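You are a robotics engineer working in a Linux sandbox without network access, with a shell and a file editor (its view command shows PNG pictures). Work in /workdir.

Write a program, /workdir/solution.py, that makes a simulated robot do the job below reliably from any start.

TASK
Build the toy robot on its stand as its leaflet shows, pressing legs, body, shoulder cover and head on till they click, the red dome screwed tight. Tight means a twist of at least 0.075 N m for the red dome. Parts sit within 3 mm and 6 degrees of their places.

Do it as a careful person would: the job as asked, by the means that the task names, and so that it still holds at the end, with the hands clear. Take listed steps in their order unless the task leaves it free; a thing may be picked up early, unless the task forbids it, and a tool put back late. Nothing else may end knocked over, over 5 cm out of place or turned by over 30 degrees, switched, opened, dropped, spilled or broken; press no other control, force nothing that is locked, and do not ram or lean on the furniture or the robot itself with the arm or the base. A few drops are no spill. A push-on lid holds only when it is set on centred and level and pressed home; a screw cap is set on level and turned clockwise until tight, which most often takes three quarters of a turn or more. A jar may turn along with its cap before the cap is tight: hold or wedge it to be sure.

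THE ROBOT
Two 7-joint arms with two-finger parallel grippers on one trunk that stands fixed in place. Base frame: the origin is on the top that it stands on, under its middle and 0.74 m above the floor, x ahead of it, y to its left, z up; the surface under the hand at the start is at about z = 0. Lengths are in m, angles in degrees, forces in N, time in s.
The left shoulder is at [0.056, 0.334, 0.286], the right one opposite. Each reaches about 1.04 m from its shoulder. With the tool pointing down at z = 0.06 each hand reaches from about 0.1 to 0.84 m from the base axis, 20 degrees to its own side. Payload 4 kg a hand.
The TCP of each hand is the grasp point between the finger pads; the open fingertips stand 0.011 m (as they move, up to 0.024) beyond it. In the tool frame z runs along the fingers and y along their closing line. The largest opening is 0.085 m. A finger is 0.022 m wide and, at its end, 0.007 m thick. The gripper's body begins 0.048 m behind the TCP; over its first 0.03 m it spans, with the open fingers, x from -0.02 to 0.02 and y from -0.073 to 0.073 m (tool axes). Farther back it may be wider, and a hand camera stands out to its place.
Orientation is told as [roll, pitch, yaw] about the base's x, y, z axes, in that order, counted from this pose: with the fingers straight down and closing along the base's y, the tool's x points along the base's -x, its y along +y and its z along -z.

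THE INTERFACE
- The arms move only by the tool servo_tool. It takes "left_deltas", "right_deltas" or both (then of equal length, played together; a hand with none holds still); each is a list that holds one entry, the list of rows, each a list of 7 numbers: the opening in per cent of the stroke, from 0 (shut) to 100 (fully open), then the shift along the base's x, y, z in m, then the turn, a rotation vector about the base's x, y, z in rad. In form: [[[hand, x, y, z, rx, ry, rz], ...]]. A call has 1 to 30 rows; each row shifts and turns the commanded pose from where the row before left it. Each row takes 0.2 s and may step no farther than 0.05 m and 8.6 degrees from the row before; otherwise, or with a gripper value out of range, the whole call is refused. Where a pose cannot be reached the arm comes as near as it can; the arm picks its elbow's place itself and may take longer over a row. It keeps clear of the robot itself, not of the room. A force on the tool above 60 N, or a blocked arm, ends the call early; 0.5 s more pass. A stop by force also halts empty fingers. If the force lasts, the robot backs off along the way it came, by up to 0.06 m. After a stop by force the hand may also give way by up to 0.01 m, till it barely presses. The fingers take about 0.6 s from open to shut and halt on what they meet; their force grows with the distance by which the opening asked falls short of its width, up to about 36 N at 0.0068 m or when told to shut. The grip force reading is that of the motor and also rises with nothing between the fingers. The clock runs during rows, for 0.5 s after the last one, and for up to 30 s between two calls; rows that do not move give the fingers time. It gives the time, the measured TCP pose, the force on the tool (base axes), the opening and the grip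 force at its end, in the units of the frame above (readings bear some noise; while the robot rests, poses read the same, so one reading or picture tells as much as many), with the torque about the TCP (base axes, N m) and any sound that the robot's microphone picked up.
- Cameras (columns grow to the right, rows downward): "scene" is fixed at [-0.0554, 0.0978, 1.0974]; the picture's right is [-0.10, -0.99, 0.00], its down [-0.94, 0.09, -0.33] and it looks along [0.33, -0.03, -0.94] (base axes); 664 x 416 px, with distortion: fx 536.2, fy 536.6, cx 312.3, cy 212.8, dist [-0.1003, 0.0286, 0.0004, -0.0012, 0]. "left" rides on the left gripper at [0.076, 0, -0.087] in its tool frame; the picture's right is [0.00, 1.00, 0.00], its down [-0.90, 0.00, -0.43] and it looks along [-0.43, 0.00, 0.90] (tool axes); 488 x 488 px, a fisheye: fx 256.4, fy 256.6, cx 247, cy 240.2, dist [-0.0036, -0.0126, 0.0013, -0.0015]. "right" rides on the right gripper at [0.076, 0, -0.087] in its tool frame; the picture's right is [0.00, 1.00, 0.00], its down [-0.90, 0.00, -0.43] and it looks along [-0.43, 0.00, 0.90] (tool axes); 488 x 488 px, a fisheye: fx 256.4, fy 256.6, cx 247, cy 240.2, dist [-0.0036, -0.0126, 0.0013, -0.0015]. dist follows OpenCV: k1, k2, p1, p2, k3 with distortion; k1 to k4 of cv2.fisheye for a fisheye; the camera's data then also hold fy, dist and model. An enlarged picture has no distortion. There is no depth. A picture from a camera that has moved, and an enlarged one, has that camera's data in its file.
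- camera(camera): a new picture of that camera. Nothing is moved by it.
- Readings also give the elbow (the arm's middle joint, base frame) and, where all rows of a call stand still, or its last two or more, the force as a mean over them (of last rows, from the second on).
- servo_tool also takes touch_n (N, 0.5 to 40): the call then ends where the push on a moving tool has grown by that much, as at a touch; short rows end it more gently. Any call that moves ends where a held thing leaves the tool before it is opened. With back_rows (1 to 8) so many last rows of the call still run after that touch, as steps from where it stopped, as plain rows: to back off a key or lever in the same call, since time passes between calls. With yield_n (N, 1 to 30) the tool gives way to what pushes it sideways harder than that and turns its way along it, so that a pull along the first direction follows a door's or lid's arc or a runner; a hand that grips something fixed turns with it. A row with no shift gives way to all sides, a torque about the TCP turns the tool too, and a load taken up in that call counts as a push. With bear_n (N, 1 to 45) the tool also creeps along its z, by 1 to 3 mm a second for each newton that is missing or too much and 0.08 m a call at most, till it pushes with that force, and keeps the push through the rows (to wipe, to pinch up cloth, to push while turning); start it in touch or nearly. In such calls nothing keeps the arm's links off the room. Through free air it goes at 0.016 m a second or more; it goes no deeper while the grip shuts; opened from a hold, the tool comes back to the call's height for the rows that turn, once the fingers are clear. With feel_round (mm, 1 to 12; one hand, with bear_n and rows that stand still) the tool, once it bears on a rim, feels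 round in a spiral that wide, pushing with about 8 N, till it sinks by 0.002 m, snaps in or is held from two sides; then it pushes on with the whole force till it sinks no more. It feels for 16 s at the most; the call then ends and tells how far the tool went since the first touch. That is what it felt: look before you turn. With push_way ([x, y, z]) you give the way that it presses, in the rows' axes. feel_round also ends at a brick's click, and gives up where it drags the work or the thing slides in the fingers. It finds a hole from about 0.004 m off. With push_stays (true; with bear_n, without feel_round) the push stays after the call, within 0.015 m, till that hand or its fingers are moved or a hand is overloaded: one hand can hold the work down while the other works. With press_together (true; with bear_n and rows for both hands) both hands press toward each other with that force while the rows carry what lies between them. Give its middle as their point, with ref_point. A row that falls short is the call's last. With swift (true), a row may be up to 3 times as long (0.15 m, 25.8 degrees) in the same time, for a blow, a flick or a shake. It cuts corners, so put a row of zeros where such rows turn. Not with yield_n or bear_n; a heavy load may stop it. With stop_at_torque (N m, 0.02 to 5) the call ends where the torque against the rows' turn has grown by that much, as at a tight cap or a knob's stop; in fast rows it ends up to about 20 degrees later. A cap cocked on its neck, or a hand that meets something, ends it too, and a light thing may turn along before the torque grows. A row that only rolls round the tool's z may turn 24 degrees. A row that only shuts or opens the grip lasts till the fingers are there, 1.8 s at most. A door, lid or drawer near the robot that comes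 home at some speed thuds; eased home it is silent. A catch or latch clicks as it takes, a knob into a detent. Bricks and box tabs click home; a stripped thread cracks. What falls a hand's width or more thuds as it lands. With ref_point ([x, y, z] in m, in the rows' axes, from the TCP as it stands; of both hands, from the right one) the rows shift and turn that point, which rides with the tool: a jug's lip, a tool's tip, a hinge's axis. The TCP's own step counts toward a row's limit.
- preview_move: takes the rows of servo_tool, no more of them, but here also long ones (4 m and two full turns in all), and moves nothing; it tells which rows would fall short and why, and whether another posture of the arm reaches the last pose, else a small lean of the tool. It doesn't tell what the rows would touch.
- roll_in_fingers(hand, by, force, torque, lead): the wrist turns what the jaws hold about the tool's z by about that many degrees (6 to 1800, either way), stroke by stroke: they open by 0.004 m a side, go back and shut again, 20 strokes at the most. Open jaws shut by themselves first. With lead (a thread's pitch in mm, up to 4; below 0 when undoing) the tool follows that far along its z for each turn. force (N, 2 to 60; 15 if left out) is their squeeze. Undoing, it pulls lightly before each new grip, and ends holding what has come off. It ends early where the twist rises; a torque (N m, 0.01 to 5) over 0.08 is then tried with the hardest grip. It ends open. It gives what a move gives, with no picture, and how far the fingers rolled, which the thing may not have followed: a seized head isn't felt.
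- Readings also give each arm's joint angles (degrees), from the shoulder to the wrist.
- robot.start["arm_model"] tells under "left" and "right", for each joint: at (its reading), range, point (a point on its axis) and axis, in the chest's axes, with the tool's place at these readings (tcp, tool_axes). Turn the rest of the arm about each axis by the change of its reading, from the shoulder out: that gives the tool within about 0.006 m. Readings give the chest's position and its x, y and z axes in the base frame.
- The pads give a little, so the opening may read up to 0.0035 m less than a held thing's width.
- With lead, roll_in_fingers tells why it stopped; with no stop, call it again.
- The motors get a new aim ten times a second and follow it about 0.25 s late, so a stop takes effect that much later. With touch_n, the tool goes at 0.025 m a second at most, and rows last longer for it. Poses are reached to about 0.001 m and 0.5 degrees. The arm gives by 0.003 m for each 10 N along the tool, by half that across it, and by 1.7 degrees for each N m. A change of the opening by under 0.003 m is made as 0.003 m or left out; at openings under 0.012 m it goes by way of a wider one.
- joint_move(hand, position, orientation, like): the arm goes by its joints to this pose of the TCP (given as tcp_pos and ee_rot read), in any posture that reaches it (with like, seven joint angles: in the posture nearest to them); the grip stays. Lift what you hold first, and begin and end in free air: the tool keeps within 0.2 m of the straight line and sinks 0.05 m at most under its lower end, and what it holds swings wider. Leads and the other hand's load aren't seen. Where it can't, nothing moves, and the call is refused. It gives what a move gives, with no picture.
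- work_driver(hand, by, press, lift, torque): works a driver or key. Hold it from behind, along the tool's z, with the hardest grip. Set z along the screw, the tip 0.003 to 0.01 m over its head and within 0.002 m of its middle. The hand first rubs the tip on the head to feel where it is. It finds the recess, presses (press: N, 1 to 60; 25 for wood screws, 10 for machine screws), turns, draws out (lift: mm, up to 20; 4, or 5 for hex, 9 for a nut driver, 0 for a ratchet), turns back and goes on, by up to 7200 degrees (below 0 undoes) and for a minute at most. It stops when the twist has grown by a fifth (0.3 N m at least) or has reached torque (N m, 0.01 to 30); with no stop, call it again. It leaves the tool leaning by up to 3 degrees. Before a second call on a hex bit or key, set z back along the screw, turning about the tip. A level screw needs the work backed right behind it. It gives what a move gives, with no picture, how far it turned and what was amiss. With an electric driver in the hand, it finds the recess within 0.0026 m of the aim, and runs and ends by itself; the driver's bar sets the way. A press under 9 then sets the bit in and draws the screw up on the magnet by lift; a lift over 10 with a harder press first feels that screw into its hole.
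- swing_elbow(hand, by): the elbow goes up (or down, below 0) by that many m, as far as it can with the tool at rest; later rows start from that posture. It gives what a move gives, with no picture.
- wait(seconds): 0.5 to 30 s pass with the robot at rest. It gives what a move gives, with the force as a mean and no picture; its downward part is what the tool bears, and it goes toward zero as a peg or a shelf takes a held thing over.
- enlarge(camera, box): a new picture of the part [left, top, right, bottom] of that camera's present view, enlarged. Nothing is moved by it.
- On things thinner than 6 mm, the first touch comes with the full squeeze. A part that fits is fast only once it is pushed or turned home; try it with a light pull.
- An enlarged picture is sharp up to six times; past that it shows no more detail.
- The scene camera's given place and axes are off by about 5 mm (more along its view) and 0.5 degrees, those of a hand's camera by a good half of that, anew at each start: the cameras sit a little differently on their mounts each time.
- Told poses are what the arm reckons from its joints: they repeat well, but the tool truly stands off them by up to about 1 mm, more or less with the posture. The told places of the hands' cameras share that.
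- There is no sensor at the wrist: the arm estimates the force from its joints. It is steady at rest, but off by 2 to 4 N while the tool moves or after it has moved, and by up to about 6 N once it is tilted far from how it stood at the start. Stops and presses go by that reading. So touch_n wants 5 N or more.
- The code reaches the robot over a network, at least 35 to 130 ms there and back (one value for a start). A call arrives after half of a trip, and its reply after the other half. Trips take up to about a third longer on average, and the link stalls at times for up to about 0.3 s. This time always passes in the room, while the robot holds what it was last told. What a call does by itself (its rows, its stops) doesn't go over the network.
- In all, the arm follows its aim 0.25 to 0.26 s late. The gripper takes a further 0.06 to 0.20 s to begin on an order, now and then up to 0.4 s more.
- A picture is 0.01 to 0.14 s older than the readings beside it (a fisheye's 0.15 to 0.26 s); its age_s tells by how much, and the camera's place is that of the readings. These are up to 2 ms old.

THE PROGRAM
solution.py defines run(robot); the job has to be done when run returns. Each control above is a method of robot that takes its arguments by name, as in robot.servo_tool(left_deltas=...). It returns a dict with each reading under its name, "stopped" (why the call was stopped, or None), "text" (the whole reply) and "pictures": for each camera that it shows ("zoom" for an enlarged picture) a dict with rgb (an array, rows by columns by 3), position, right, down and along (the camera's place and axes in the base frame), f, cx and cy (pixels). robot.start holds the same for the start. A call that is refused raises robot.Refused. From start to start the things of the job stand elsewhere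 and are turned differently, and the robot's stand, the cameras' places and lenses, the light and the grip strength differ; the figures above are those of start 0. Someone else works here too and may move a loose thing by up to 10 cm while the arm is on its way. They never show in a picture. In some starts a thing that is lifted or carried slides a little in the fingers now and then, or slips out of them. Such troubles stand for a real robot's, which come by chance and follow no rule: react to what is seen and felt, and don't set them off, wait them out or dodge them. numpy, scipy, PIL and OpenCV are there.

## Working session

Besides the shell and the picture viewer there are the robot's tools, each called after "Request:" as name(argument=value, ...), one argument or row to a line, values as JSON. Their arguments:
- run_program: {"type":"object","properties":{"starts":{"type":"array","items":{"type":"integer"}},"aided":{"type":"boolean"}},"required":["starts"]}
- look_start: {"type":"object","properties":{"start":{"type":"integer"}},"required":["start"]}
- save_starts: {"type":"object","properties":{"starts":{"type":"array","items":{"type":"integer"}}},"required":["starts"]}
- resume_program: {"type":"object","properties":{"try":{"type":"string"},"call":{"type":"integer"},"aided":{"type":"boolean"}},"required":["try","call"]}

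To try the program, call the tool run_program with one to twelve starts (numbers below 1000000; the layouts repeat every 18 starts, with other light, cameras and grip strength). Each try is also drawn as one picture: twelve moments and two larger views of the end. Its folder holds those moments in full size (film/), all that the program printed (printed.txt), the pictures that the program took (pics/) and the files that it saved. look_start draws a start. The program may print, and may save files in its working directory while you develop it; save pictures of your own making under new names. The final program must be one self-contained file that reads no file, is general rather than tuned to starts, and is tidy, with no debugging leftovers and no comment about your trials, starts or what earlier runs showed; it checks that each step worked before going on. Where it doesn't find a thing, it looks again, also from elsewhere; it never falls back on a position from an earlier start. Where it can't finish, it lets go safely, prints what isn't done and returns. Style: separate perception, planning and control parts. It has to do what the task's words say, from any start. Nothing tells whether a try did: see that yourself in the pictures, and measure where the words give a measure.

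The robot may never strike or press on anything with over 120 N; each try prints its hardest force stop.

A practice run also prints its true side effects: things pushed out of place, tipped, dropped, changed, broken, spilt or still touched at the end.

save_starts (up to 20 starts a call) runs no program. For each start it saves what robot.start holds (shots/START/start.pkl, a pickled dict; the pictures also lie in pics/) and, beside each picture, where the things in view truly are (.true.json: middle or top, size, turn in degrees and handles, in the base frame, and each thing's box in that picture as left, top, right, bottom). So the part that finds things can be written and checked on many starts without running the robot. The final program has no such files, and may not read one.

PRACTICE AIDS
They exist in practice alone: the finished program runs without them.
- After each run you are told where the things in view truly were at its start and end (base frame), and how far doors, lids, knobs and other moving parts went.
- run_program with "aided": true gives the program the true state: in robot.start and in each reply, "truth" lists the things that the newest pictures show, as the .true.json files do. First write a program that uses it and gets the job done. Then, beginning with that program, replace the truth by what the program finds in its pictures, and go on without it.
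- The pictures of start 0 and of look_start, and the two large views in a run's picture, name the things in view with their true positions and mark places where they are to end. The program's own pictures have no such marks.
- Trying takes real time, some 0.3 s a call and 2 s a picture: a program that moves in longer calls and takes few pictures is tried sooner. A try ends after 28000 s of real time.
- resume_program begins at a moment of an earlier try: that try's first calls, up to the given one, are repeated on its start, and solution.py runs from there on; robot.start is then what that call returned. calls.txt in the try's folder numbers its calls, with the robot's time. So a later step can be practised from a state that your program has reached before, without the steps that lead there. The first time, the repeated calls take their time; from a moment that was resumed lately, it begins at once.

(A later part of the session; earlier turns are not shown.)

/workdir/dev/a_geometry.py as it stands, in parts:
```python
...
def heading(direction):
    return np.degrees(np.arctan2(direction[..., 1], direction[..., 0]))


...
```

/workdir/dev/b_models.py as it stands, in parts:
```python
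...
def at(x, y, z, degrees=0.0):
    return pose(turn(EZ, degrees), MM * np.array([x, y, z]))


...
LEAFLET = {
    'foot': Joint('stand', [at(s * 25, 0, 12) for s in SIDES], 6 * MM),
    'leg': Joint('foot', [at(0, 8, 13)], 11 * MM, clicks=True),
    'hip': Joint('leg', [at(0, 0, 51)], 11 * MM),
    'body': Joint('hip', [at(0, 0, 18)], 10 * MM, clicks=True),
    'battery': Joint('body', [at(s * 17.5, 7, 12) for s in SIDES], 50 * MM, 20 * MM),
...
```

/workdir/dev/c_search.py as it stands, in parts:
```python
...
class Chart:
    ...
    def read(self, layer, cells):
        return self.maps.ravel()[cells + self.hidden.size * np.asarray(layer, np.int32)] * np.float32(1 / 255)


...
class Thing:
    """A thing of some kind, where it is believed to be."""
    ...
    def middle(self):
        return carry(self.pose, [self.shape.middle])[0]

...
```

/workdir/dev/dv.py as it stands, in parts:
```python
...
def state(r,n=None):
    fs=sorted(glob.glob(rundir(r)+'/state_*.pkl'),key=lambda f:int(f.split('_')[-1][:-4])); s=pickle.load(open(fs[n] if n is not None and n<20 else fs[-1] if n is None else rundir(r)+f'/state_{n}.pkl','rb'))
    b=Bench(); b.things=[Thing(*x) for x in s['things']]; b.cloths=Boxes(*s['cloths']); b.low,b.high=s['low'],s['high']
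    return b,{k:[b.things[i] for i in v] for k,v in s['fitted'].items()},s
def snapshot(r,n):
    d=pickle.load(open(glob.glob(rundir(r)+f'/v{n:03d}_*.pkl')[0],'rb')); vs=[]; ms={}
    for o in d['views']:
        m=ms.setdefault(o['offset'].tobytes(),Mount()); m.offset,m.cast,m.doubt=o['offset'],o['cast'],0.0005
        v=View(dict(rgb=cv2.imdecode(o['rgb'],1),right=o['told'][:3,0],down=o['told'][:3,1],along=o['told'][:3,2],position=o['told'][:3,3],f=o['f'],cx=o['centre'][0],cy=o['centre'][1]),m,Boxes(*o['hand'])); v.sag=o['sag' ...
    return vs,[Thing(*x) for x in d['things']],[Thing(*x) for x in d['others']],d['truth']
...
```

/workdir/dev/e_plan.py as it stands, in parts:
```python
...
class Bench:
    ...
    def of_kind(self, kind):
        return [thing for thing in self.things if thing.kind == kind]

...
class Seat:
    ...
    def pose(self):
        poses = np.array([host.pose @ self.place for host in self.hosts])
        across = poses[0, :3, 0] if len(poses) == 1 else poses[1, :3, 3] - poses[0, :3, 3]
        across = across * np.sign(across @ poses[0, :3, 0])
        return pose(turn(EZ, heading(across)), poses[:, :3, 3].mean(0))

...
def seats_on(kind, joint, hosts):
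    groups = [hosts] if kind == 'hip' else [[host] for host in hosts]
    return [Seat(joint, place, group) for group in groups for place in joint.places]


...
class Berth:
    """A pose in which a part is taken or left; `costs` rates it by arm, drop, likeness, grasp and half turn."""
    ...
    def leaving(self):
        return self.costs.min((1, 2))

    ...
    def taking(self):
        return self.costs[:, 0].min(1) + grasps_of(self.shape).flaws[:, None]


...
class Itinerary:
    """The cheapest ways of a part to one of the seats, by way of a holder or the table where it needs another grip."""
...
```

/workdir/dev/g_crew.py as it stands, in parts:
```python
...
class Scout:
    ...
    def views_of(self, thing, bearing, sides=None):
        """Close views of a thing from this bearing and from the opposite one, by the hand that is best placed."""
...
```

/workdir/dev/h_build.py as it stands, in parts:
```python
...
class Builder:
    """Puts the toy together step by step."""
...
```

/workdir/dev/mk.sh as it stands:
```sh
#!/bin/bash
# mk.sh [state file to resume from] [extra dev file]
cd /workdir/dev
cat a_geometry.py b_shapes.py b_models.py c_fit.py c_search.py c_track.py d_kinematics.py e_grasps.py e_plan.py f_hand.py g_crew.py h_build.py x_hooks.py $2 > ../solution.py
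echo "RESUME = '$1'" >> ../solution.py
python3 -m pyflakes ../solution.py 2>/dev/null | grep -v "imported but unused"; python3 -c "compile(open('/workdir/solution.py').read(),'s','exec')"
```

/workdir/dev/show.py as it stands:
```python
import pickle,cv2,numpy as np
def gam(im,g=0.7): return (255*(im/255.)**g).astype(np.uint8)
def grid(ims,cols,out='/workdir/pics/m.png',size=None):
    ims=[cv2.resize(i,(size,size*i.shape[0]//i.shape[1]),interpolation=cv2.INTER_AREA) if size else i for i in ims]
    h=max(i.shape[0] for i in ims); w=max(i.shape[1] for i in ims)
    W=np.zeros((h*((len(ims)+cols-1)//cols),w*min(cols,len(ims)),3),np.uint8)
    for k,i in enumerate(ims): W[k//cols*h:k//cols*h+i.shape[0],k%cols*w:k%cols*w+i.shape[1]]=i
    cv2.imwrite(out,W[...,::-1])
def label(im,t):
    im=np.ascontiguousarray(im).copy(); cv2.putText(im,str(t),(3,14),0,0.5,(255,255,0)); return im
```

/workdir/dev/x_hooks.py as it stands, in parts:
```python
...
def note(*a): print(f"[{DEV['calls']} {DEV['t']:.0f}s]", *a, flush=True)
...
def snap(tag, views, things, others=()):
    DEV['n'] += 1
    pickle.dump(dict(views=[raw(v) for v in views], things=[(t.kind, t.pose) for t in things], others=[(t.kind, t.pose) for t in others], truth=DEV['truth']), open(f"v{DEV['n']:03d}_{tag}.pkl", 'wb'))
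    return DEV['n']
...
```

```bash
cd /workdir/dev; cat > /tmp/g.py <<'E'
exec(open('/workdir/dev/dv.py').read())
b,fitted,s=state('012_start0')
part=min(b.of_kind('arm'),key=lambda t:t.middle[1]); part.pose=snapshot('012_start0',109)[1][0].pose
print([(T[2,:3].round(2),round(m)) for T,m in part.shape.rests])
seats=seats_on('arm',LEAFLET['arm'],fitted['body'])
it=Itinerary(b,arms,part,seats,5); g=it.grasps
start = Berth(part.shape, part.pose, it.obstacles, arms)
print(len(g.tools), part.pose.round(2))
for k in np.nonzero(np.abs(g.widths-0.034)<0.002)[0]:
    z=g.tools[k,:3,2]
    if z[2]<-0.2 and z[1]*part.pose[2,1]<0: print(k, z.round(2), (g.tools[k,:3,3]*1000).round(), (g.centres[k]*1000).round(), g.flaws[k].round(1), start.taking[:,k].min().round(1), [x.leaving[:,k].min().round(1) for x in it.stops[:4]])
E
python3 /tmp/g.py | sed 's/np.float64//g'; grep -n "def finger_boxes" -A28 d_kinematics.py; grep -n "PALM =" -B1 -A8 d_kinematics.py
```

```text
[(array([ 1.  , -0.  ,  0.04]), 37), (array([ 0.  ,  1.  , -0.02]), 46), (array([-0.,  0., -1.]), 18), (array([-0.  , -1.  , -0.02]), 46), (array([-0.97,  0.  ,  0.25]), 15)]
1946 [[-1.    0.02  0.01  0.33]
 [ 0.01  0.04  1.   -0.14]
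 [ 0.02  1.   -0.04  0.02]
 [ 0.    0.    0.    1.  ]]
266 [ 0.   -0.97 -0.26] [ 7. 10. 85.] [ 7. -0. 81.] 1.7 inf [(inf), (inf), (inf), (inf)]
268 [ 0.   -0.97 -0.26] [ 7.  6. 84.] [ 7. -1. 81.] 1.8 inf [(inf), (inf), (inf), (inf)]
269 [ 0.   -0.97 -0.26] [ 7. 14. 86.] [ 7.  1. 82.] 1.8 inf [(inf), (inf), (inf), (inf)]
272 [ 0.   -0.97 -0.26] [ 7. 19. 84.] [ 7.  4. 81.] 1.9 2.7 [(inf), (inf), (inf), (inf)]
275 [ 0.   -0.97 -0.26] [ 7.  2. 83.] [ 7. -3. 81.] 2.0 inf [(inf), (inf), (inf), (inf)]
277 [ 0.   -0.97 -0.26] [ 7. 22. 85.] [ 7.  6. 82.] 2.1 2.2 [(inf), (inf), (inf), (inf)]
281 [ 0.   -0.97 -0.26] [ 7. 10. 76.] [ 7.  1. 77.] 2.3 inf [(inf), (inf), (inf), (inf)]
282 [ 0.   -0.97 -0.26] [ 7. 14. 77.] [ 7.  2. 78.] 2.3 inf [(inf), (inf), (inf), (inf)]
284 [ 0.   -0.97 -0.26] [ 7. -2. 82.] [ 7. -5. 80.] 2.5 inf [(inf), (inf), (inf), (inf)]
285 [ 0.   -0.97 -0.26] [ 7.  7. 75.] [ 7. -1. 77.] 2.5 inf [(inf), (inf), (inf), (inf)]
291 [ 0.   -0.97 -0.26] [ 7. 16. 93.] [ 7.  3. 85.] 2.7 inf [(inf), (inf), (inf), (inf)]
293 [ 0.   -0.97 -0.26] [ 7.  8. 94.] [ 7. -1. 86.] 2.9 inf [(inf), (inf), (inf), (inf)]
294 [ 0.   -0.97 -0.26] [ 7. 19. 75.] [ 7.  4. 76.] 2.9 3.5 [(inf), (inf), (inf), (inf)]
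295 [ 0.   -0.97 -0.26] [ 7.  4. 93.] [ 7. -2. 85.] 3.0 inf [(inf), (inf), (inf), (inf)]
296 [ 0.   -0.97 -0.26] [ 7. 12. 95.] [ 7.  0. 86.] 3.0 inf [(inf), (inf), (inf), (inf)]
297 [ 0.   -0.97 -0.26] [ 7.  3. 74.] [ 7. -3. 77.] 3.0 inf [(inf), (inf), (inf), (inf)]
298 [ 0.   -0.97 -0.26] [ 7. 20. 94.] [ 7.  5. 85.] 3.0 3.5 [(inf), (inf), (inf), (inf)]
300 [ 0.   -0.97 -0.26] [ 7. -5. 81.] [ 7. -7. 80.] 3.1 inf [(inf), (inf), (inf), (inf)]
302 [ 0.   -0.97 -0.26] [ 7. 23. 76.] [ 7.  6. 77.] 3.1 3.2 [(inf), (inf), (inf), (inf)]
304 [ 0.   -0.97 -0.26] [ 7.  0. 92.] [ 7. -4. 85.] 3.3 inf [(inf), (inf), (inf), (inf)]
307 [ 0.   -0.97 -0.26] [ 7. 26. 86.] [ 7.  8. 82.] 3.6 3.7 [(inf), (inf), (inf), (inf)]
309 [ 0.   -0.97 -0.26] [ 7. -1. 73.] [ 7. -5. 76.] 3.6 inf [(inf), (inf), (inf), (inf)]
313 [ 0.   -0.97 -0.26] [ 7. -4. 90.] [ 7. -6. 85.] 3.8 inf [(inf), (inf), (inf), (inf)]
316 [ 0.   -0.97 -0.26] [ 7. -9. 80.] [ 7. -9. 79.] 3.9 inf [(inf), (inf), (inf), (inf)]
320 [ 0.   -0.97 -0.26] [ 7. 27. 77.] [ 7.  7. 77.] 4.2 4.3 [(inf), (inf), (inf), (inf)]
322 [ 0.   -0.97 -0.26] [ 7. 24. 95.] [ 7.  7. 86.] 4.4 4.5 [(inf), (inf), (inf), (inf)]
323 [ 0.   -0.97 -0.26] [ 7. 17. 68.] [ 7.  5. 73.] 4.5 inf [(inf), (inf), (inf), (inf)]
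328 [ 0.   -0.87 -0.5 ] [ 7.  8. 86.] [ 7. -0. 81.] 1.7 inf [(inf), (inf), (inf), (inf)]
329 [ 0.   -0.87 -0.5 ] [ 7. 12. 88.] [ 7.  1. 82.] 1.8 inf [(inf), (inf), (inf), (inf)]
330 [ 0.   -0.87 -0.5 ] [ 7.  5. 84.] [ 7. -1. 81.] 1.8 inf [(inf), (inf), (inf), (inf)]
334 [ 0.   -0.87 -0.5 ] [ 7. 15. 90.] [ 7.  3. 83.] 1.9 inf [(inf), (inf), (inf), (inf)]
337 [ 0.   -0.87 -0.5 ] [ 7. 20. 90.] [ 7.  5. 82.] 2.1 inf [(inf), (inf), (inf), (inf)]
338 [ 0.   -0.87 -0.5 ] [ 7.  1. 82.] [ 7. -3. 80.] 2.1 inf [(inf), (inf), (inf), (inf)]
341 [ 0.   -0.87 -0.5 ] [ 7. 13. 79.] [ 7.  2. 78.] 2.4 inf [(inf), (inf), (inf), (inf)]
342 [ 0.   -0.87 -0.5 ] [ 7. 16. 81.] [ 7.  3. 78.] 2.4 inf [(inf), (inf), (inf), (inf)]
343 [ 0.   -0.87 -0.5 ] [ 7.  9. 77.] [ 7.  1. 77.] 2.5 inf [(inf), (inf), (inf), (inf)]
344 [ 0.   -0.87 -0.5 ] [ 7. 20. 83.] [ 7.  5. 79.] 2.5 inf [(inf), (inf), (inf), (inf)]
345 [ 0.   -0.87 -0.5 ] [ 7. -2. 80.] [ 7. -5. 79.] 2.6 inf [(inf), (inf), (inf), (inf)]
346 [ 0.   -0.87 -0.5 ] [ 7.  4. 94.] [ 7. -3. 85.] 2.7 inf [(inf), (inf), (inf), (inf)]
348 [ 0.   -0.87 -0.5 ] [ 7.  7. 96.] [ 7. -2. 85.] 2.7 inf [(3.2), (inf), (inf), (inf)]
349 [ 0.   -0.87 -0.5 ] [ 7.  0. 92.] [ 7. -4. 84.] 2.8 inf [(inf), (inf), (inf), (inf)]
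350 [ 0.   -0.87 -0.5 ] [ 7.  6. 75.] [ 7. -1. 76.] 2.9 inf [(inf), (inf), (inf), (inf)]
352 [ 0.   -0.87 -0.5 ] [ 7. 16. 98.] [ 7.  4. 86.] 2.9 inf [(2.9), (inf), (inf), (inf)]
354 [ 0.   -0.87 -0.5 ] [ 7. 11. 98.] [ 7.  0. 86.] 3.0 inf [(2.5), (inf), (inf), (inf)]
355 [ 0.   -0.87 -0.5 ] [ 7. -3. 90.] [ 7. -5. 84.] 3.1 inf [(inf), (inf), (inf), (inf)]
356 [ 0.   -0.87 -0.5 ] [ 7. 22. 94.] [ 7.  7. 84.] 3.2 inf [(inf), (inf), (inf), (inf)]
358 [ 0.   -0.87 -0.5 ] [ 7. -6. 78.] [ 7. -7. 78.] 3.2 inf [(inf), (inf), (inf), (inf)]
359 [ 0.   -0.87 -0.5 ] [ 7. 25. 82.] [ 7.  7. 78.] 3.3 inf [(inf), (inf), (inf), (inf)]
362 [ 0.   -0.87 -0.5 ] [ 7.  2. 73.] [ 7. -3. 76.] 3.6 inf [(inf), (inf), (inf), (inf)]
363 [ 0.   -0.87 -0.5 ] [ 7. -7. 88.] [ 7. -7. 83.] 3.7 inf [(inf), (inf), (inf), (inf)]
366 [ 0.   -0.87 -0.5 ] [ 7. 27. 87.] [ 7.  8. 81.] 4.3 inf [(inf), (inf), (inf), (inf)]
367 [ 0.   -0.87 -0.5 ] [ 7. -9. 76.] [ 7. -8. 76.] 4.3 inf [(inf), (inf), (inf), (inf)]
369 [ 0.   -0.71 -0.71] [ 7.  8. 87.] [ 7.  1. 81.] 1.7 inf [(inf), (inf), (inf), (inf)]
370 [ 0.   -0.71 -0.71] [ 7. 11. 90.] [ 7.  2. 81.] 1.8 inf [(inf), (inf), (inf), (inf)]
371 [ 0.   -0.71 -0.71] [ 7.  3. 86.] [ 7. -1. 81.] 1.8 inf [(inf), (inf), (inf), (inf)]
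373 [ 0.   -0.71 -0.71] [ 7. 14. 93.] [ 7.  3. 82.] 1.9 inf [(inf), (inf), (inf), (inf)]
374 [ 0.   -0.71 -0.71] [ 7. 17. 95.] [ 7.  5. 84.] 2.1 inf [(inf), (inf), (inf), (inf)]
375 [ 0.   -0.71 -0.71] [ 7.  1. 83.] [ 7. -3. 80.] 2.2 inf [(inf), (inf), (inf), (inf)]
377 [ 0.   -0.71 -0.71] [ 7.  2. 93.] [ 7. -3. 83.] 2.3 inf [(inf), (inf), (inf), (inf)]
378 [ 0.   -0.71 -0.71] [ 7.  5. 96.] [ 7. -2. 84.] 2.4 inf [(inf), (inf), (inf), (inf)]
379 [ 0.   -0.71 -0.71] [ 7. 10. 80.] [ 7.  2. 78.] 2.4 inf [(inf), (inf), (inf), (inf)]
380 [ 0.   -0.71 -0.71] [ 7.  8. 99.] [ 7. -1. 85.] 2.5 inf [(1.4), (inf), (inf), (2.1)]
381 [ 0.   -0.71 -0.71] [ 7. -2. 81.] [ 7. -4. 79.] 2.6 inf [(inf), (inf), (inf), (inf)]
383 [ 0.   -0.71 -0.71] [ 7.  7. 77.] [ 7.  1. 77.] 2.7 inf [(inf), (inf), (inf), (inf)]
384 [ 0.   -0.71 -0.71] [ 7. 15. 81.] [ 7.  5. 78.] 2.8 inf [(inf), (inf), (inf), (inf)]
385 [ 0.   -0.71 -0.71] [ 7. 18. 83.] [ 7.  5. 78.] 2.8 inf [(inf), (inf), (inf), (inf)]
387 [ 0.   -0.71 -0.71] [ 7. -3. 93.] [ 7. -5. 84.] 2.8 inf [(inf), (inf), (inf), (inf)]
388 [ 0.   -0.71 -0.71] [ 7. 20. 86.] [ 7.  6. 79.] 2.9 inf [(inf), (inf), (inf), (inf)]
389 [ 0.   -0.71 -0.71] [  7.  10. 102.] [ 7.  2. 86.] 3.0 inf [(0.8), (inf), (inf), (1.5)]
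390 [ 0.   -0.71 -0.71] [ 7. 23. 89.] [ 7.  7. 80.] 3.1 inf [(inf), (inf), (inf), (inf)]
391 [ 0.   -0.71 -0.71] [ 7. -6. 90.] [ 7. -6. 83.] 3.1 inf [(inf), (inf), (inf), (inf)]
392 [ 0.   -0.71 -0.71] [ 7. -5. 78.] [ 7. -6. 77.] 3.3 inf [(inf), (inf), (inf), (inf)]
394 [ 0.   -0.71 -0.71] [ 7. 20. 98.] [ 7.  6. 85.] 3.3 inf [(1.9), (inf), (inf), (2.6)]
395 [ 0.   -0.71 -0.71] [ 7.  4. 74.] [ 7. -1. 76.] 3.4 inf [(inf), (inf), (inf), (inf)]
396 [ 0.   -0.71 -0.71] [ 7. -9. 87.] [ 7. -7. 82.] 3.7 inf [(inf), (inf), (inf), (inf)]
397 [ 0.   -0.71 -0.71] [ 7. -8. 75.] [ 7. -8. 75.] 4.4 inf [(inf), (inf), (inf), (inf)]
398 [ 0.   -0.71 -0.71] [  7.  -3. 101.] [ 7. -7. 87.] 4.4 inf [(1.2), (inf), (inf), (1.9)]
399 [ 0.   -0.71 -0.71] [  7.  -0. 104.] [ 7. -7. 87.] 4.5 inf [(1.2), (inf), (inf), (1.9)]
401 [ 0.   -0.5  -0.87] [ 7.  5. 89.] [ 7. -0. 81.] 1.7 inf [(inf), (inf), (inf), (inf)]
402 [ 0.   -0.5  -0.87] [ 7.  7. 93.] [ 7.  0. 82.] 1.8 inf [(inf), (inf), (inf), (inf)]
403 [ 0.   -0.5  -0.87] [ 7.  3. 86.] [ 7. -1. 80.] 1.9 inf [(inf), (inf), (inf), (inf)]
404 [ 0.   -0.5  -0.87] [ 7.  9. 96.] [ 7.  1. 83.] 1.9 inf [(inf), (inf), (inf), (inf)]
405 [ 0.   -0.5  -0.87] [  7.  11. 100.] [ 7.  3. 85.] 2.1 inf [(1.3), (inf), (1.3), (1.3)]
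406 [ 0.   -0.5  -0.87] [ 7.  1. 82.] [ 7. -2. 79.] 2.2 inf [(inf), (inf), (inf), (inf)]
407 [ 0.   -0.5  -0.87] [ 7. 13. 86.] [ 7.  4. 80.] 2.4 inf [(inf), (inf), (inf), (inf)]
408 [ 0.   -0.5  -0.87] [ 7. 15. 90.] [ 7.  5. 80.] 2.4 inf [(inf), (inf), (inf), (inf)]
409 [ 0.   -0.5  -0.87] [ 7. 11. 83.] [ 7.  4. 79.] 2.5 inf [(inf), (inf), (inf), (inf)]
410 [ 0.   -0.5  -0.87] [ 7. -3. 94.] [ 7. -5. 82.] 2.5 inf [(inf), (inf), (inf), (inf)]
411 [ 0.   -0.5  -0.87] [ 7. -1. 97.] [ 7. -4. 83.] 2.6 inf [(inf), (inf), (inf), (inf)]
412 [ 0.   -0.5  -0.87] [ 7. -5. 90.] [ 7. -5. 82.] 2.6 inf [(inf), (inf), (inf), (inf)]
413 [ 0.   -0.5  -0.87] [ 7. 17. 93.] [ 7.  6. 82.] 2.7 inf [(inf), (inf), (inf), (inf)]
414 [ 0.   -0.5  -0.87] [ 7. -1. 79.] [ 7. -3. 77.] 2.7 inf [(inf), (inf), (inf), (inf)]
415 [ 0.   -0.5  -0.87] [  7.   1. 101.] [ 7. -4. 85.] 2.7 inf [(1.1), (inf), (1.1), (1.1)]
416 [ 0.   -0.5  -0.87] [ 7.  9. 79.] [ 7.  4. 77.] 2.8 inf [(inf), (inf), (inf), (inf)]
417 [ 0.   -0.5  -0.87] [ 7. -7. 87.] [ 7. -6. 81.] 3.0 inf [(inf), (inf), (inf), (inf)]
418 [ 0.   -0.5  -0.87] [  7.   3. 104.] [ 7. -3. 87.] 3.0 inf [(0.4), (inf), (0.4), (0.4)]
419 [ 0.   -0.5  -0.87] [ 7. 19. 97.] [ 7.  7. 84.] 3.2 inf [(1.4), (inf), (1.4), (1.4)]
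420 [ 0.   -0.5  -0.87] [  7.  13. 103.] [ 7.  4. 86.] 3.2 inf [(0.5), (inf), (0.5), (0.5)]
421 [ 0.   -0.5  -0.87] [ 7.  7. 76.] [ 7.  3. 76.] 3.3 inf [(inf), (inf), (inf), (inf)]
422 [ 0.   -0.5  -0.87] [ 7. -3. 75.] [ 7. -5. 75.] 3.4 inf [(inf), (inf), (inf), (inf)]
423 [ 0.   -0.5  -0.87] [ 7. -9. 83.] [ 7. -7. 78.] 3.6 inf [(inf), (inf), (inf), (inf)]
425 [ 0.   -0.5  -0.87] [ 7.  5. 73.] [ 7.  1. 74.] 4.2 inf [(inf), (inf), (inf), (inf)]
427 [ 0.   -0.26 -0.97] [ 7.  3. 90.] [ 7.  0. 81.] 1.7 inf [(inf), (inf), (inf), (inf)]
428 [ 0.   -0.26 -0.97] [ 7.  4. 94.] [ 7.  1. 82.] 1.7 inf [(inf), (inf), (inf), (inf)]
429 [ 0.   -0.26 -0.97] [ 7.  2. 86.] [ 7. -0. 80.] 1.9 inf [(inf), (inf), (inf), (inf)]
430 [ 0.   -0.26 -0.97] [ 7.  5. 98.] [ 7.  1. 83.] 1.9 inf [(inf), (inf), (inf), (inf)]
431 [ 0.   -0.26 -0.97] [  7.   6. 102.] [ 7.  2. 85.] 2.1 inf [(0.3), (0.3), (0.3), (0.3)]
432 [ 0.   -0.26 -0.97] [ 7.  1. 83.] [ 7. -1. 79.] 2.2 inf [(inf), (inf), (inf), (inf)]
433 [ 0.   -0.26 -0.97] [ 7. -6. 93.] [ 7. -5. 82.] 2.4 inf [(inf), (inf), (inf), (inf)]
434 [ 0.   -0.26 -0.97] [ 7. 12. 90.] [ 7.  5. 80.] 2.4 inf [(inf), (inf), (inf), (inf)]
435 [ 0.   -0.26 -0.97] [ 7. 13. 94.] [ 7.  5. 81.] 2.5 inf [(inf), (inf), (inf), (inf)]
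436 [ 0.   -0.26 -0.97] [ 7. 11. 86.] [ 7.  5. 80.] 2.5 inf [(inf), (inf), (inf), (inf)]
437 [ 0.   -0.26 -0.97] [ 7. -5. 97.] [ 7. -5. 83.] 2.5 inf [(inf), (inf), (inf), (inf)]
438 [ 0.   -0.26 -0.97] [ 7. -7. 89.] [ 7. -5. 81.] 2.5 inf [(inf), (inf), (inf), (inf)]
439 [ 0.   -0.26 -0.97] [ 7. -0. 79.] [ 7. -2. 77.] 2.7 inf [(inf), (inf), (inf), (inf)]
440 [ 0.   -0.26 -0.97] [  7.  -4. 100.] [ 7. -4. 84.] 2.7 inf [(0.9), (0.9), (0.9), (0.9)]
441 [ 0.   -0.26 -0.97] [ 7. 10. 82.] [ 7.  5. 78.] 2.8 inf [(inf), (inf), (inf), (inf)]
442 [ 0.   -0.26 -0.97] [ 7. 14. 98.] [ 7.  6. 83.] 2.8 inf [(1.2), (1.2), (1.2), (1.2)]
443 [ 0.   -0.26 -0.97] [ 7. -8. 85.] [ 7. -5. 80.] 2.9 inf [(inf), (inf), (inf), (inf)]
444 [ 0.   -0.26 -0.97] [  7.  -3. 104.] [ 7. -4. 86.] 3.0 inf [(0.3), (0.3), (0.3), (0.3)]
445 [ 0.   -0.26 -0.97] [  7.  15. 102.] [ 7.  6. 86.] 3.3 inf [(0.5), (0.5), (0.5), (0.5)]
446 [ 0.   -0.26 -0.97] [ 7.  9. 78.] [ 7.  4. 77.] 3.3 inf [(inf), (inf), (inf), (inf)]
447 [ 0.   -0.26 -0.97] [ 7. -2. 75.] [ 7. -3. 75.] 3.3 inf [(inf), (inf), (inf), (inf)]
448 [ 0.   -0.26 -0.97] [ 7. -9. 81.] [ 7. -6. 77.] 3.5 inf [(inf), (inf), (inf), (inf)]
449 [ 0.   -0.26 -0.97] [  7.   7. 106.] [ 7.  3. 87.] 3.7 inf [(0.2), (0.2), (0.2), (0.2)]
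450 [ 0.   -0.26 -0.97] [ 7.  8. 74.] [ 7.  4. 75.] 4.0 inf [(inf), (inf), (inf), (inf)]
451 [ 0.   -0.26 -0.97] [  7. -10.  77.] [ 7. -6. 75.] 4.4 inf [(inf), (inf), (inf), (inf)]
452 [ 0. -0. -1.] [ 7.  0. 94.] [ 7.  0. 81.] 1.7 inf [(inf), (inf), (inf), (inf)]
453 [ 0. -0. -1.] [ 7.  0. 90.] [ 7.  0. 81.] 1.7 inf [(inf), (inf), (inf), (inf)]
454 [ 0. -0. -1.] [ 7.  0. 98.] [ 7.  0. 83.] 1.9 inf [(0.6), (0.6), (0.6), (0.6)]
455 [ 0. -0. -1.] [ 7.  0. 86.] [ 7.  0. 80.] 1.9 inf [(inf), (inf), (inf), (inf)]
456 [ 0. -0. -1.] [  7.   0. 102.] [ 7.  0. 85.] 2.1 inf [(0.0), (0.0), (0.0), (0.0)]
457 [ 0. -0. -1.] [ 7.  0. 82.] [ 7.  0. 78.] 2.3 inf [(inf), (inf), (inf), (inf)]
458 [ 0. -0. -1.] [ 7. -9. 92.] [ 7. -5. 81.] 2.4 inf [(inf), (inf), (inf), (inf)]
459 [ 0. -0. -1.] [ 7.  9. 94.] [ 7.  5. 81.] 2.4 inf [(inf), (inf), (inf), (inf)]
460 [ 0. -0. -1.] [ 7.  9. 90.] [ 7.  5. 81.] 2.4 inf [(inf), (inf), (inf), (inf)]
461 [ 0. -0. -1.] [ 7. -9. 88.] [ 7. -5. 81.] 2.5 inf [(inf), (inf), (inf), (inf)]
462 [ 0. -0. -1.] [ 7. -9. 96.] [ 7. -5. 82.] 2.5 inf [(inf), (inf), (inf), (inf)]
463 [ 0. -0. -1.] [ 7.  9. 98.] [ 7.  5. 83.] 2.7 inf [(0.8), (0.8), (0.8), (0.8)]
464 [ 0. -0. -1.] [ 7.  9. 86.] [ 7.  5. 80.] 2.7 inf [(inf), (inf), (inf), (inf)]
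465 [ 0. -0. -1.] [  7.  -9. 100.] [ 7. -5. 84.] 2.8 inf [(0.3), (0.3), (0.3), (0.3)]
466 [ 0. -0. -1.] [ 7.  0. 78.] [ 7.  0. 76.] 2.8 inf [(inf), (inf), (inf), (inf)]
467 [ 0. -0. -1.] [ 7. -9. 84.] [ 7. -5. 79.] 2.9 inf [(inf), (inf), (inf), (inf)]
468 [ 0. -0. -1.] [  7.   9. 102.] [ 7.  5. 85.] 2.9 inf [(0.3), (0.3), (0.3), (0.3)]
469 [ 0. -0. -1.] [ 7.  9. 82.] [ 7.  5. 78.] 3.1 inf [(inf), (inf), (inf), (inf)]
470 [ 0. -0. -1.] [  7.  -9. 104.] [ 7. -5. 86.] 3.1 inf [(0.3), (0.3), (0.3), (0.3)]
471 [ 0. -0. -1.] [  7.   0. 106.] [ 7.  0. 87.] 3.3 inf [(0.0), (0.0), (0.0), (0.0)]
472 [ 0. -0. -1.] [ 7. -9. 80.] [ 7. -5. 77.] 3.4 inf [(inf), (inf), (inf), (inf)]
473 [ 0. -0. -1.] [ 7.  0. 74.] [ 7.  0. 74.] 3.5 inf [(inf), (inf), (inf), (inf)]
474 [ 0. -0. -1.] [ 7.  9. 78.] [ 7.  5. 76.] 3.8 inf [(inf), (inf), (inf), (inf)]
475 [ 0. -0. -1.] [ 7. -9. 76.] [ 7. -5. 75.] 4.2 inf [(inf), (inf), (inf), (inf)]
476 [ 0. -0. -1.] [  7.   9. 106.] [ 7.  5. 87.] 4.3 inf [(0.3), (0.3), (0.3), (0.3)]
23:def finger_boxes(width):
24-    """Pads, finger backs and links at this opening, in the tool frame."""
25-    def link(a, b, half_x, side):
26-        a, b = np.array([0, side * a[0], a[1]]), np.array([0, side * b[0], b[1]])
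27-        return Boxes([pose(align(EZ, b - a), (a + b) / 2)], [(half_x, 0.0065, np.linalg.norm(b - a) / 2 + 0.006)])
28-
29-    y, tip = width / 2, tip_reach(width)
30-    swing = np.radians(np.interp(width, (0.0, 0.025, STROKE), (38.0, 23.0, -12.0)))
31-    driver = (0.0306 + 0.0325 * np.cos(swing), -0.0845 + 0.0325 * np.sin(swing))
32-    groups = [Boxes.spanning(*[(-0.011, 0.011, s * y, s * (y + 0.007), tip - PAD_LENGTH, tip) for s in (-1, 1)])]
33-    for s in (-1, 1):
34-        groups += [Boxes.spanning((-0.011, 0.011, s * (y + 0.006), s * (y + 0.013), tip - 0.040, tip - 0.0055),
35-                                  (-0.015, 0.015, s * (y + 0.002), s * (y + 0.030), tip - 0.054, tip - 0.038)),
36-                   link((0.0132, -0.0775), (y + 0.0075, tip - 0.0445), 0.0195, s),
37-                   link(driver, (y + 0.0255, tip - 0.051), 0.014, s)]
38-    return Boxes.join(groups)
39-
40-
41-PALM = Boxes.join([
42-    Boxes.spanning((-0.016, 0.016, -0.026, 0.026, -0.065, -0.048), (-0.02, 0.02, -0.043, 0.043, -0.10, -0.062),
43-                   (-0.038, 0.038, -0.021, 0.021, -0.25, -0.097), (-0.021, 0.021, -0.038, 0.038, -0.25, -0.097),
44-                   (-0.032, 0.032, -0.032, 0.032, -0.25, -0.097), (-0.055, -0.03, -0.018, 0.018, -0.123, -0.081),
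45-                   (0.03, 0.081, -0.046, 0.046, -0.167, -0.137)),
46-    Boxes([pose(turn(EY, -25.4), (0.081, 0, -0.0995)), pose(turn(EY, -25.4), (0.052, 0, -0.114))],
47-          [(0.015, 0.016, 0.014), (0.022, 0.012, 0.006)])])
48-
49-
50-def hand_boxes(*widths):
51-    """The whole hand with its fingers at each of these openings."""
40-
41:PALM = Boxes.join([
42-    Boxes.spanning((-0.016, 0.016, -0.026, 0.026, -0.065, -0.048), (-0.02, 0.02, -0.043, 0.043, -0.10, -0.062),
43-                   (-0.038, 0.038, -0.021, 0.021, -0.25, -0.097), (-0.021, 0.021, -0.038, 0.038, -0.25, -0.097),
44-                   (-0.032, 0.032, -0.032, 0.032, -0.25, -0.097), (-0.055, -0.03, -0.018, 0.018, -0.123, -0.081),
45-                   (0.03, 0.081, -0.046, 0.046, -0.167, -0.137)),
46-    Boxes([pose(turn(EY, -25.4), (0.081, 0, -0.0995)), pose(turn(EY, -25.4), (0.052, 0, -0.114))],
47-          [(0.015, 0.016, 0.014), (0.022, 0.012, 0.006)])])
48-
49-
```

```bash
cd /workdir/dev; cat > /tmp/e3.py <<'E'
def run(robot):
    B=Builder(robot); b=B.bench; board=b.of_kind('post board')[0]
    for x in (0,80):
        t=Thing('collar', board.pose@at(x,-83,72)); vs=[]
        for bearing in (15,105):
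            vs+=B.scout.views_of(t, bearing)
        note(snap('post',vs,[board],[]),len(vs))
    body=B.fitted['body'][0]
    for sx in (-1,1):
        t=Thing('collar', body.pose@at(sx*45,0,45)); vs=B.scout.views_of(t, heading(body.pose[:3,1])+sx*20)
        note(snap('lug',vs,[body],[]),len(vs))
E
./mk.sh /workdir/runs/012_start0/state_834.pkl /tmp/e3.py; cat devfit.py | head -60
```

```text
import sys,pickle,time,json
sys.path.insert(0,'/workdir/dev')
for f in ('a_geometry','b_shapes','b_models','c_fit','c_search','c_track','d_kinematics','e_grasps','e_plan'): exec(compile(open(f'/workdir/dev/{f}.py').read(),f'/workdir/dev/{f}.py','exec'))
from show import *
np.set_printoptions(precision=2,suppress=True,linewidth=170)
NONE=Boxes.spanning()
def mkview(d,mounts): return View(d,mounts[d['side']],Boxes.join([finger_boxes(d['width']),Boxes(PALM.frames[:2],PALM.halves[:2])]).grown(0.001).at(d['tool']))
def draw(view,items,blockers=NONE,scale=1):
    im=gam(view.rgb); im=cv2.resize(im,None,fx=scale,fy=scale,interpolation=cv2.INTER_CUBIC)
    for shape,T in items:
        o=Outline(shape,T,view,blockers)
        if not len(o): continue
        m,q=o.match(0.0005)
        for u,qq in zip(o.pixels,q): cv2.circle(im,tuple(int(x) for x in ((u+.5)*scale-.5)*8),6,(0,255,0) if qq>0.3 else (255,0,255),-1,cv2.LINE_AA,3)
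    return im
def score(shape,T,views,blockers=NONE,spread=0.0006):
    a=b=0
    for v in views:
        o=Outline(shape,T,v,blockers)
        if len(o)>3: a+=(o.match(spread)[1]*o.weight).sum(); b+=o.weight.sum()
    return a/max(b,1)
def bundle(items,mounts,spreads,dims=True,jitter=True,verbose=True,dimsig=0.002):
    """items: list of [kind,T,views,(blockers)]; changes SHAPES, mounts and T in place"""
    ms=list(mounts.values()); kinds=sorted(set(i[0] for i in items)); orig={k:[(p.centre.copy(),p.half.copy()) for p in SHAPES[k].pieces] for k in kinds}
    views=list({id(v):v for i in items for v in i[2]}.values()); vi={id(v):k for k,v in enumerate(views)}
    for v in views:
        if not hasattr(v,'jit'): v.jit=np.zeros(3)
    o_it=6*len(ms); o_v=o_it+6*len(items); o=o_v+3*len(views); o_k={}
    for k in kinds: o_k[k]=o; o+=6*len(SHAPES[k].pieces)
    for sp in spreads:
        H=np.zeros((o,o)); g=np.zeros(o); rms=[]
        for n,it in enumerate(items):
            sh=SHAPES[it[0]]; T=it[1]; c=carry(T,[sh.middle])[0]
            H[o_it+6*n:o_it+6*n+6,o_it+6*n:o_it+6*n+6]+=belief(0.01,10.)
            for v in it[2]:
                ol=Outline(sh,T,v,it[3] if len(it)>3 else NONE)
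                if len(ol)<4: continue
                rows,b,w=ol.equations(sp,c); pu=ol.pulls()*w[:,None]; Rc=v.camera[:3,:3]
                J=np.zeros((len(b),o)); m=ms.index(v.mount)
                J[:,6*m:6*m+6]=-np.c_[pu@Rc,np.cross(ol.points-v.eye,pu)@Rc]
                J[:,o_it+6*n:o_it+6*n+6]=rows; k=o_v+3*vi[id(v)]; J[:,k:k+3]=-pu
                pl=pu@T[:3,:3]; pc=sh.edges['piece'][ol.index]
                for j,p in enumerate(sh.pieces):
                    s=pc==j; k=o_k[it[0]]+6*j
                    rel=(ol.local[s]-p.centre)/np.maximum(p.half,1e-6)
                    if not p.circular: rel=np.sign(rel)*(np.abs(ol.local[s]-p.centre)>p.half-p.bevel-1e-5)*(np.abs(sh.edges['tangent'][ol.index][s])<.5)
                    J[s,k:k+3]=pl[s]; J[s,k+3:k+6]=pl[s]*rel*(p.half>1e-6)
                nz=np.nonzero(np.abs(J).sum(0))[0]; H[np.ix_(nz,nz)]+=J[:,nz].T@J[:,nz]; g[nz]+=J[:,nz].T@b; rms.append(((b*b).sum(),(w*w).sum()))
        for m,mo in enumerate(ms):
            B=belief(0.004,0.5); H[6*m:6*m+6,6*m:6*m+6]+=B; g[6*m:6*m+6]-=B@np.r_[mo.offset[:3,3],rotvec(mo.offset[:3,:3])]
        for k,v in enumerate(views):
            w=1/(0.0003 if jitter else 1e-6)**2; i=np.arange(o_v+3*k,o_v+3*k+3); H[i,i]+=w; g[i]-=w*v.jit
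        for kd in kinds:
            for j,p in enumerate(SHAPES[kd].pieces):
                k=o_k[kd]+6*j; i=np.arange(k,k+6); w=np.ones(6)/(dimsig if dims else 1e-7)**2
                if j==0: w[:3]=1e14
                if p.face is not None: w[:3]+=1e14*np.abs(p.face)
                H[i,i]+=w; g[i]-=w*np.r_[p.centre-orig[kd][j][0],p.half-orig[kd][j][1]]
                if p.circular:
                    ax=[0,1] if p.face is None else [a for a in range(3) if p.face[a]==0]; a,b=k+3+ax[0],k+3+ax[1]
```

Request:
resume_program(
  try="012_start0",
  call=834,
  aided=true,
)

```text
start 0: the program ran to its end; ended at 1223 s after 46 calls; force stops 0; side effects: none; picture: runs/013_start0/film.png
truly, at the start (base frame, m): robot stand middle [0.259, 0.104, 0.009], turned -91.0 degrees; robot foot middle [0.194, 0.225, 0.018], turned -91.0 degrees; robot foot middle [0.305, 0.355, 0.021], turned 111.0 degrees; robot hip block middle [0.389, 0.227, 0.023], turned -87.0 degrees; green battery middle [0.464, 0.215, 0.025], turned -154.0 degrees; green battery middle [0.212, 0.322, 0.034], turned 119.0 degrees; robot chest panel middle [0.251, 0.517, 0.009], turned -172.0 degrees; robot arm middle [0.33, -0.204, 0.02], turned -85.0 degrees; robot arm middle [0.433, -0.328, 0.013], turned 111.0 degrees; robot collar middle [0.187, -0.258, 0.005], turned -131.0 degrees; robot antenna middle [0.418, -0.087, 0.037], turned -87.0 degrees; robot antenna middle [0.387, -0.159, 0.037], turned -87.0 degrees; robot leg middle [0.287, 0.299, 0.02], turned 11.0 degrees; robot leg middle [0.335, 0.5, 0.012], turned 62.0 degrees; robot body middle [0.453, 0.392, 0.03], turned -108.0 degrees; robot shoulder cover middle [0.189, -0.034, 0.025], turned -88.0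 degrees
truly, at the end (base frame, m): robot stand middle [0.259, 0.104, 0.009], turned -91.0 degrees; robot foot middle [0.26, 0.129, 0.024], turned -91.0 degrees; robot foot middle [0.259, 0.078, 0.024], turned -91.0 degrees; robot hip block middle [0.268, 0.103, 0.09], turned -91.0 degrees; green battery middle [0.275, 0.086, 0.145], turned -141.0 degrees; green battery middle [0.275, 0.12, 0.145], turned -134.0 degrees; robot chest panel middle [0.233, 0.104, 0.129], turned -92.0 degrees; robot arm middle [0.33, -0.204, 0.02], turned -85.0 degrees; robot arm middle [0.433, -0.328, 0.013], turned 111.0 degrees; robot collar middle [0.187, -0.258, 0.005], turned -131.0 degrees; robot antenna middle [0.418, -0.087, 0.037], turned -87.0 degrees; robot antenna middle [0.387, -0.159, 0.037], turned -87.0 degrees; robot leg middle [0.268, 0.129, 0.056], turned -1.0 degrees; robot leg middle [0.267, 0.078, 0.056], turned -2.0 degrees; robot body middle [0.265, 0.103, 0.129], turned -92.0 degrees; robot shoulder cover middle [0.268, 0.103, 0.177], turned -91.0 degrees
[848 1162s] 97 4
[862 1184s] 98 4
[871 1205s] 99 2
[880 1223s] 100 2
```

```bash
cd /workdir/dev; python3 dv.py 013_start0 97,98,99,100 4 400
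```

```text
(no output)
```

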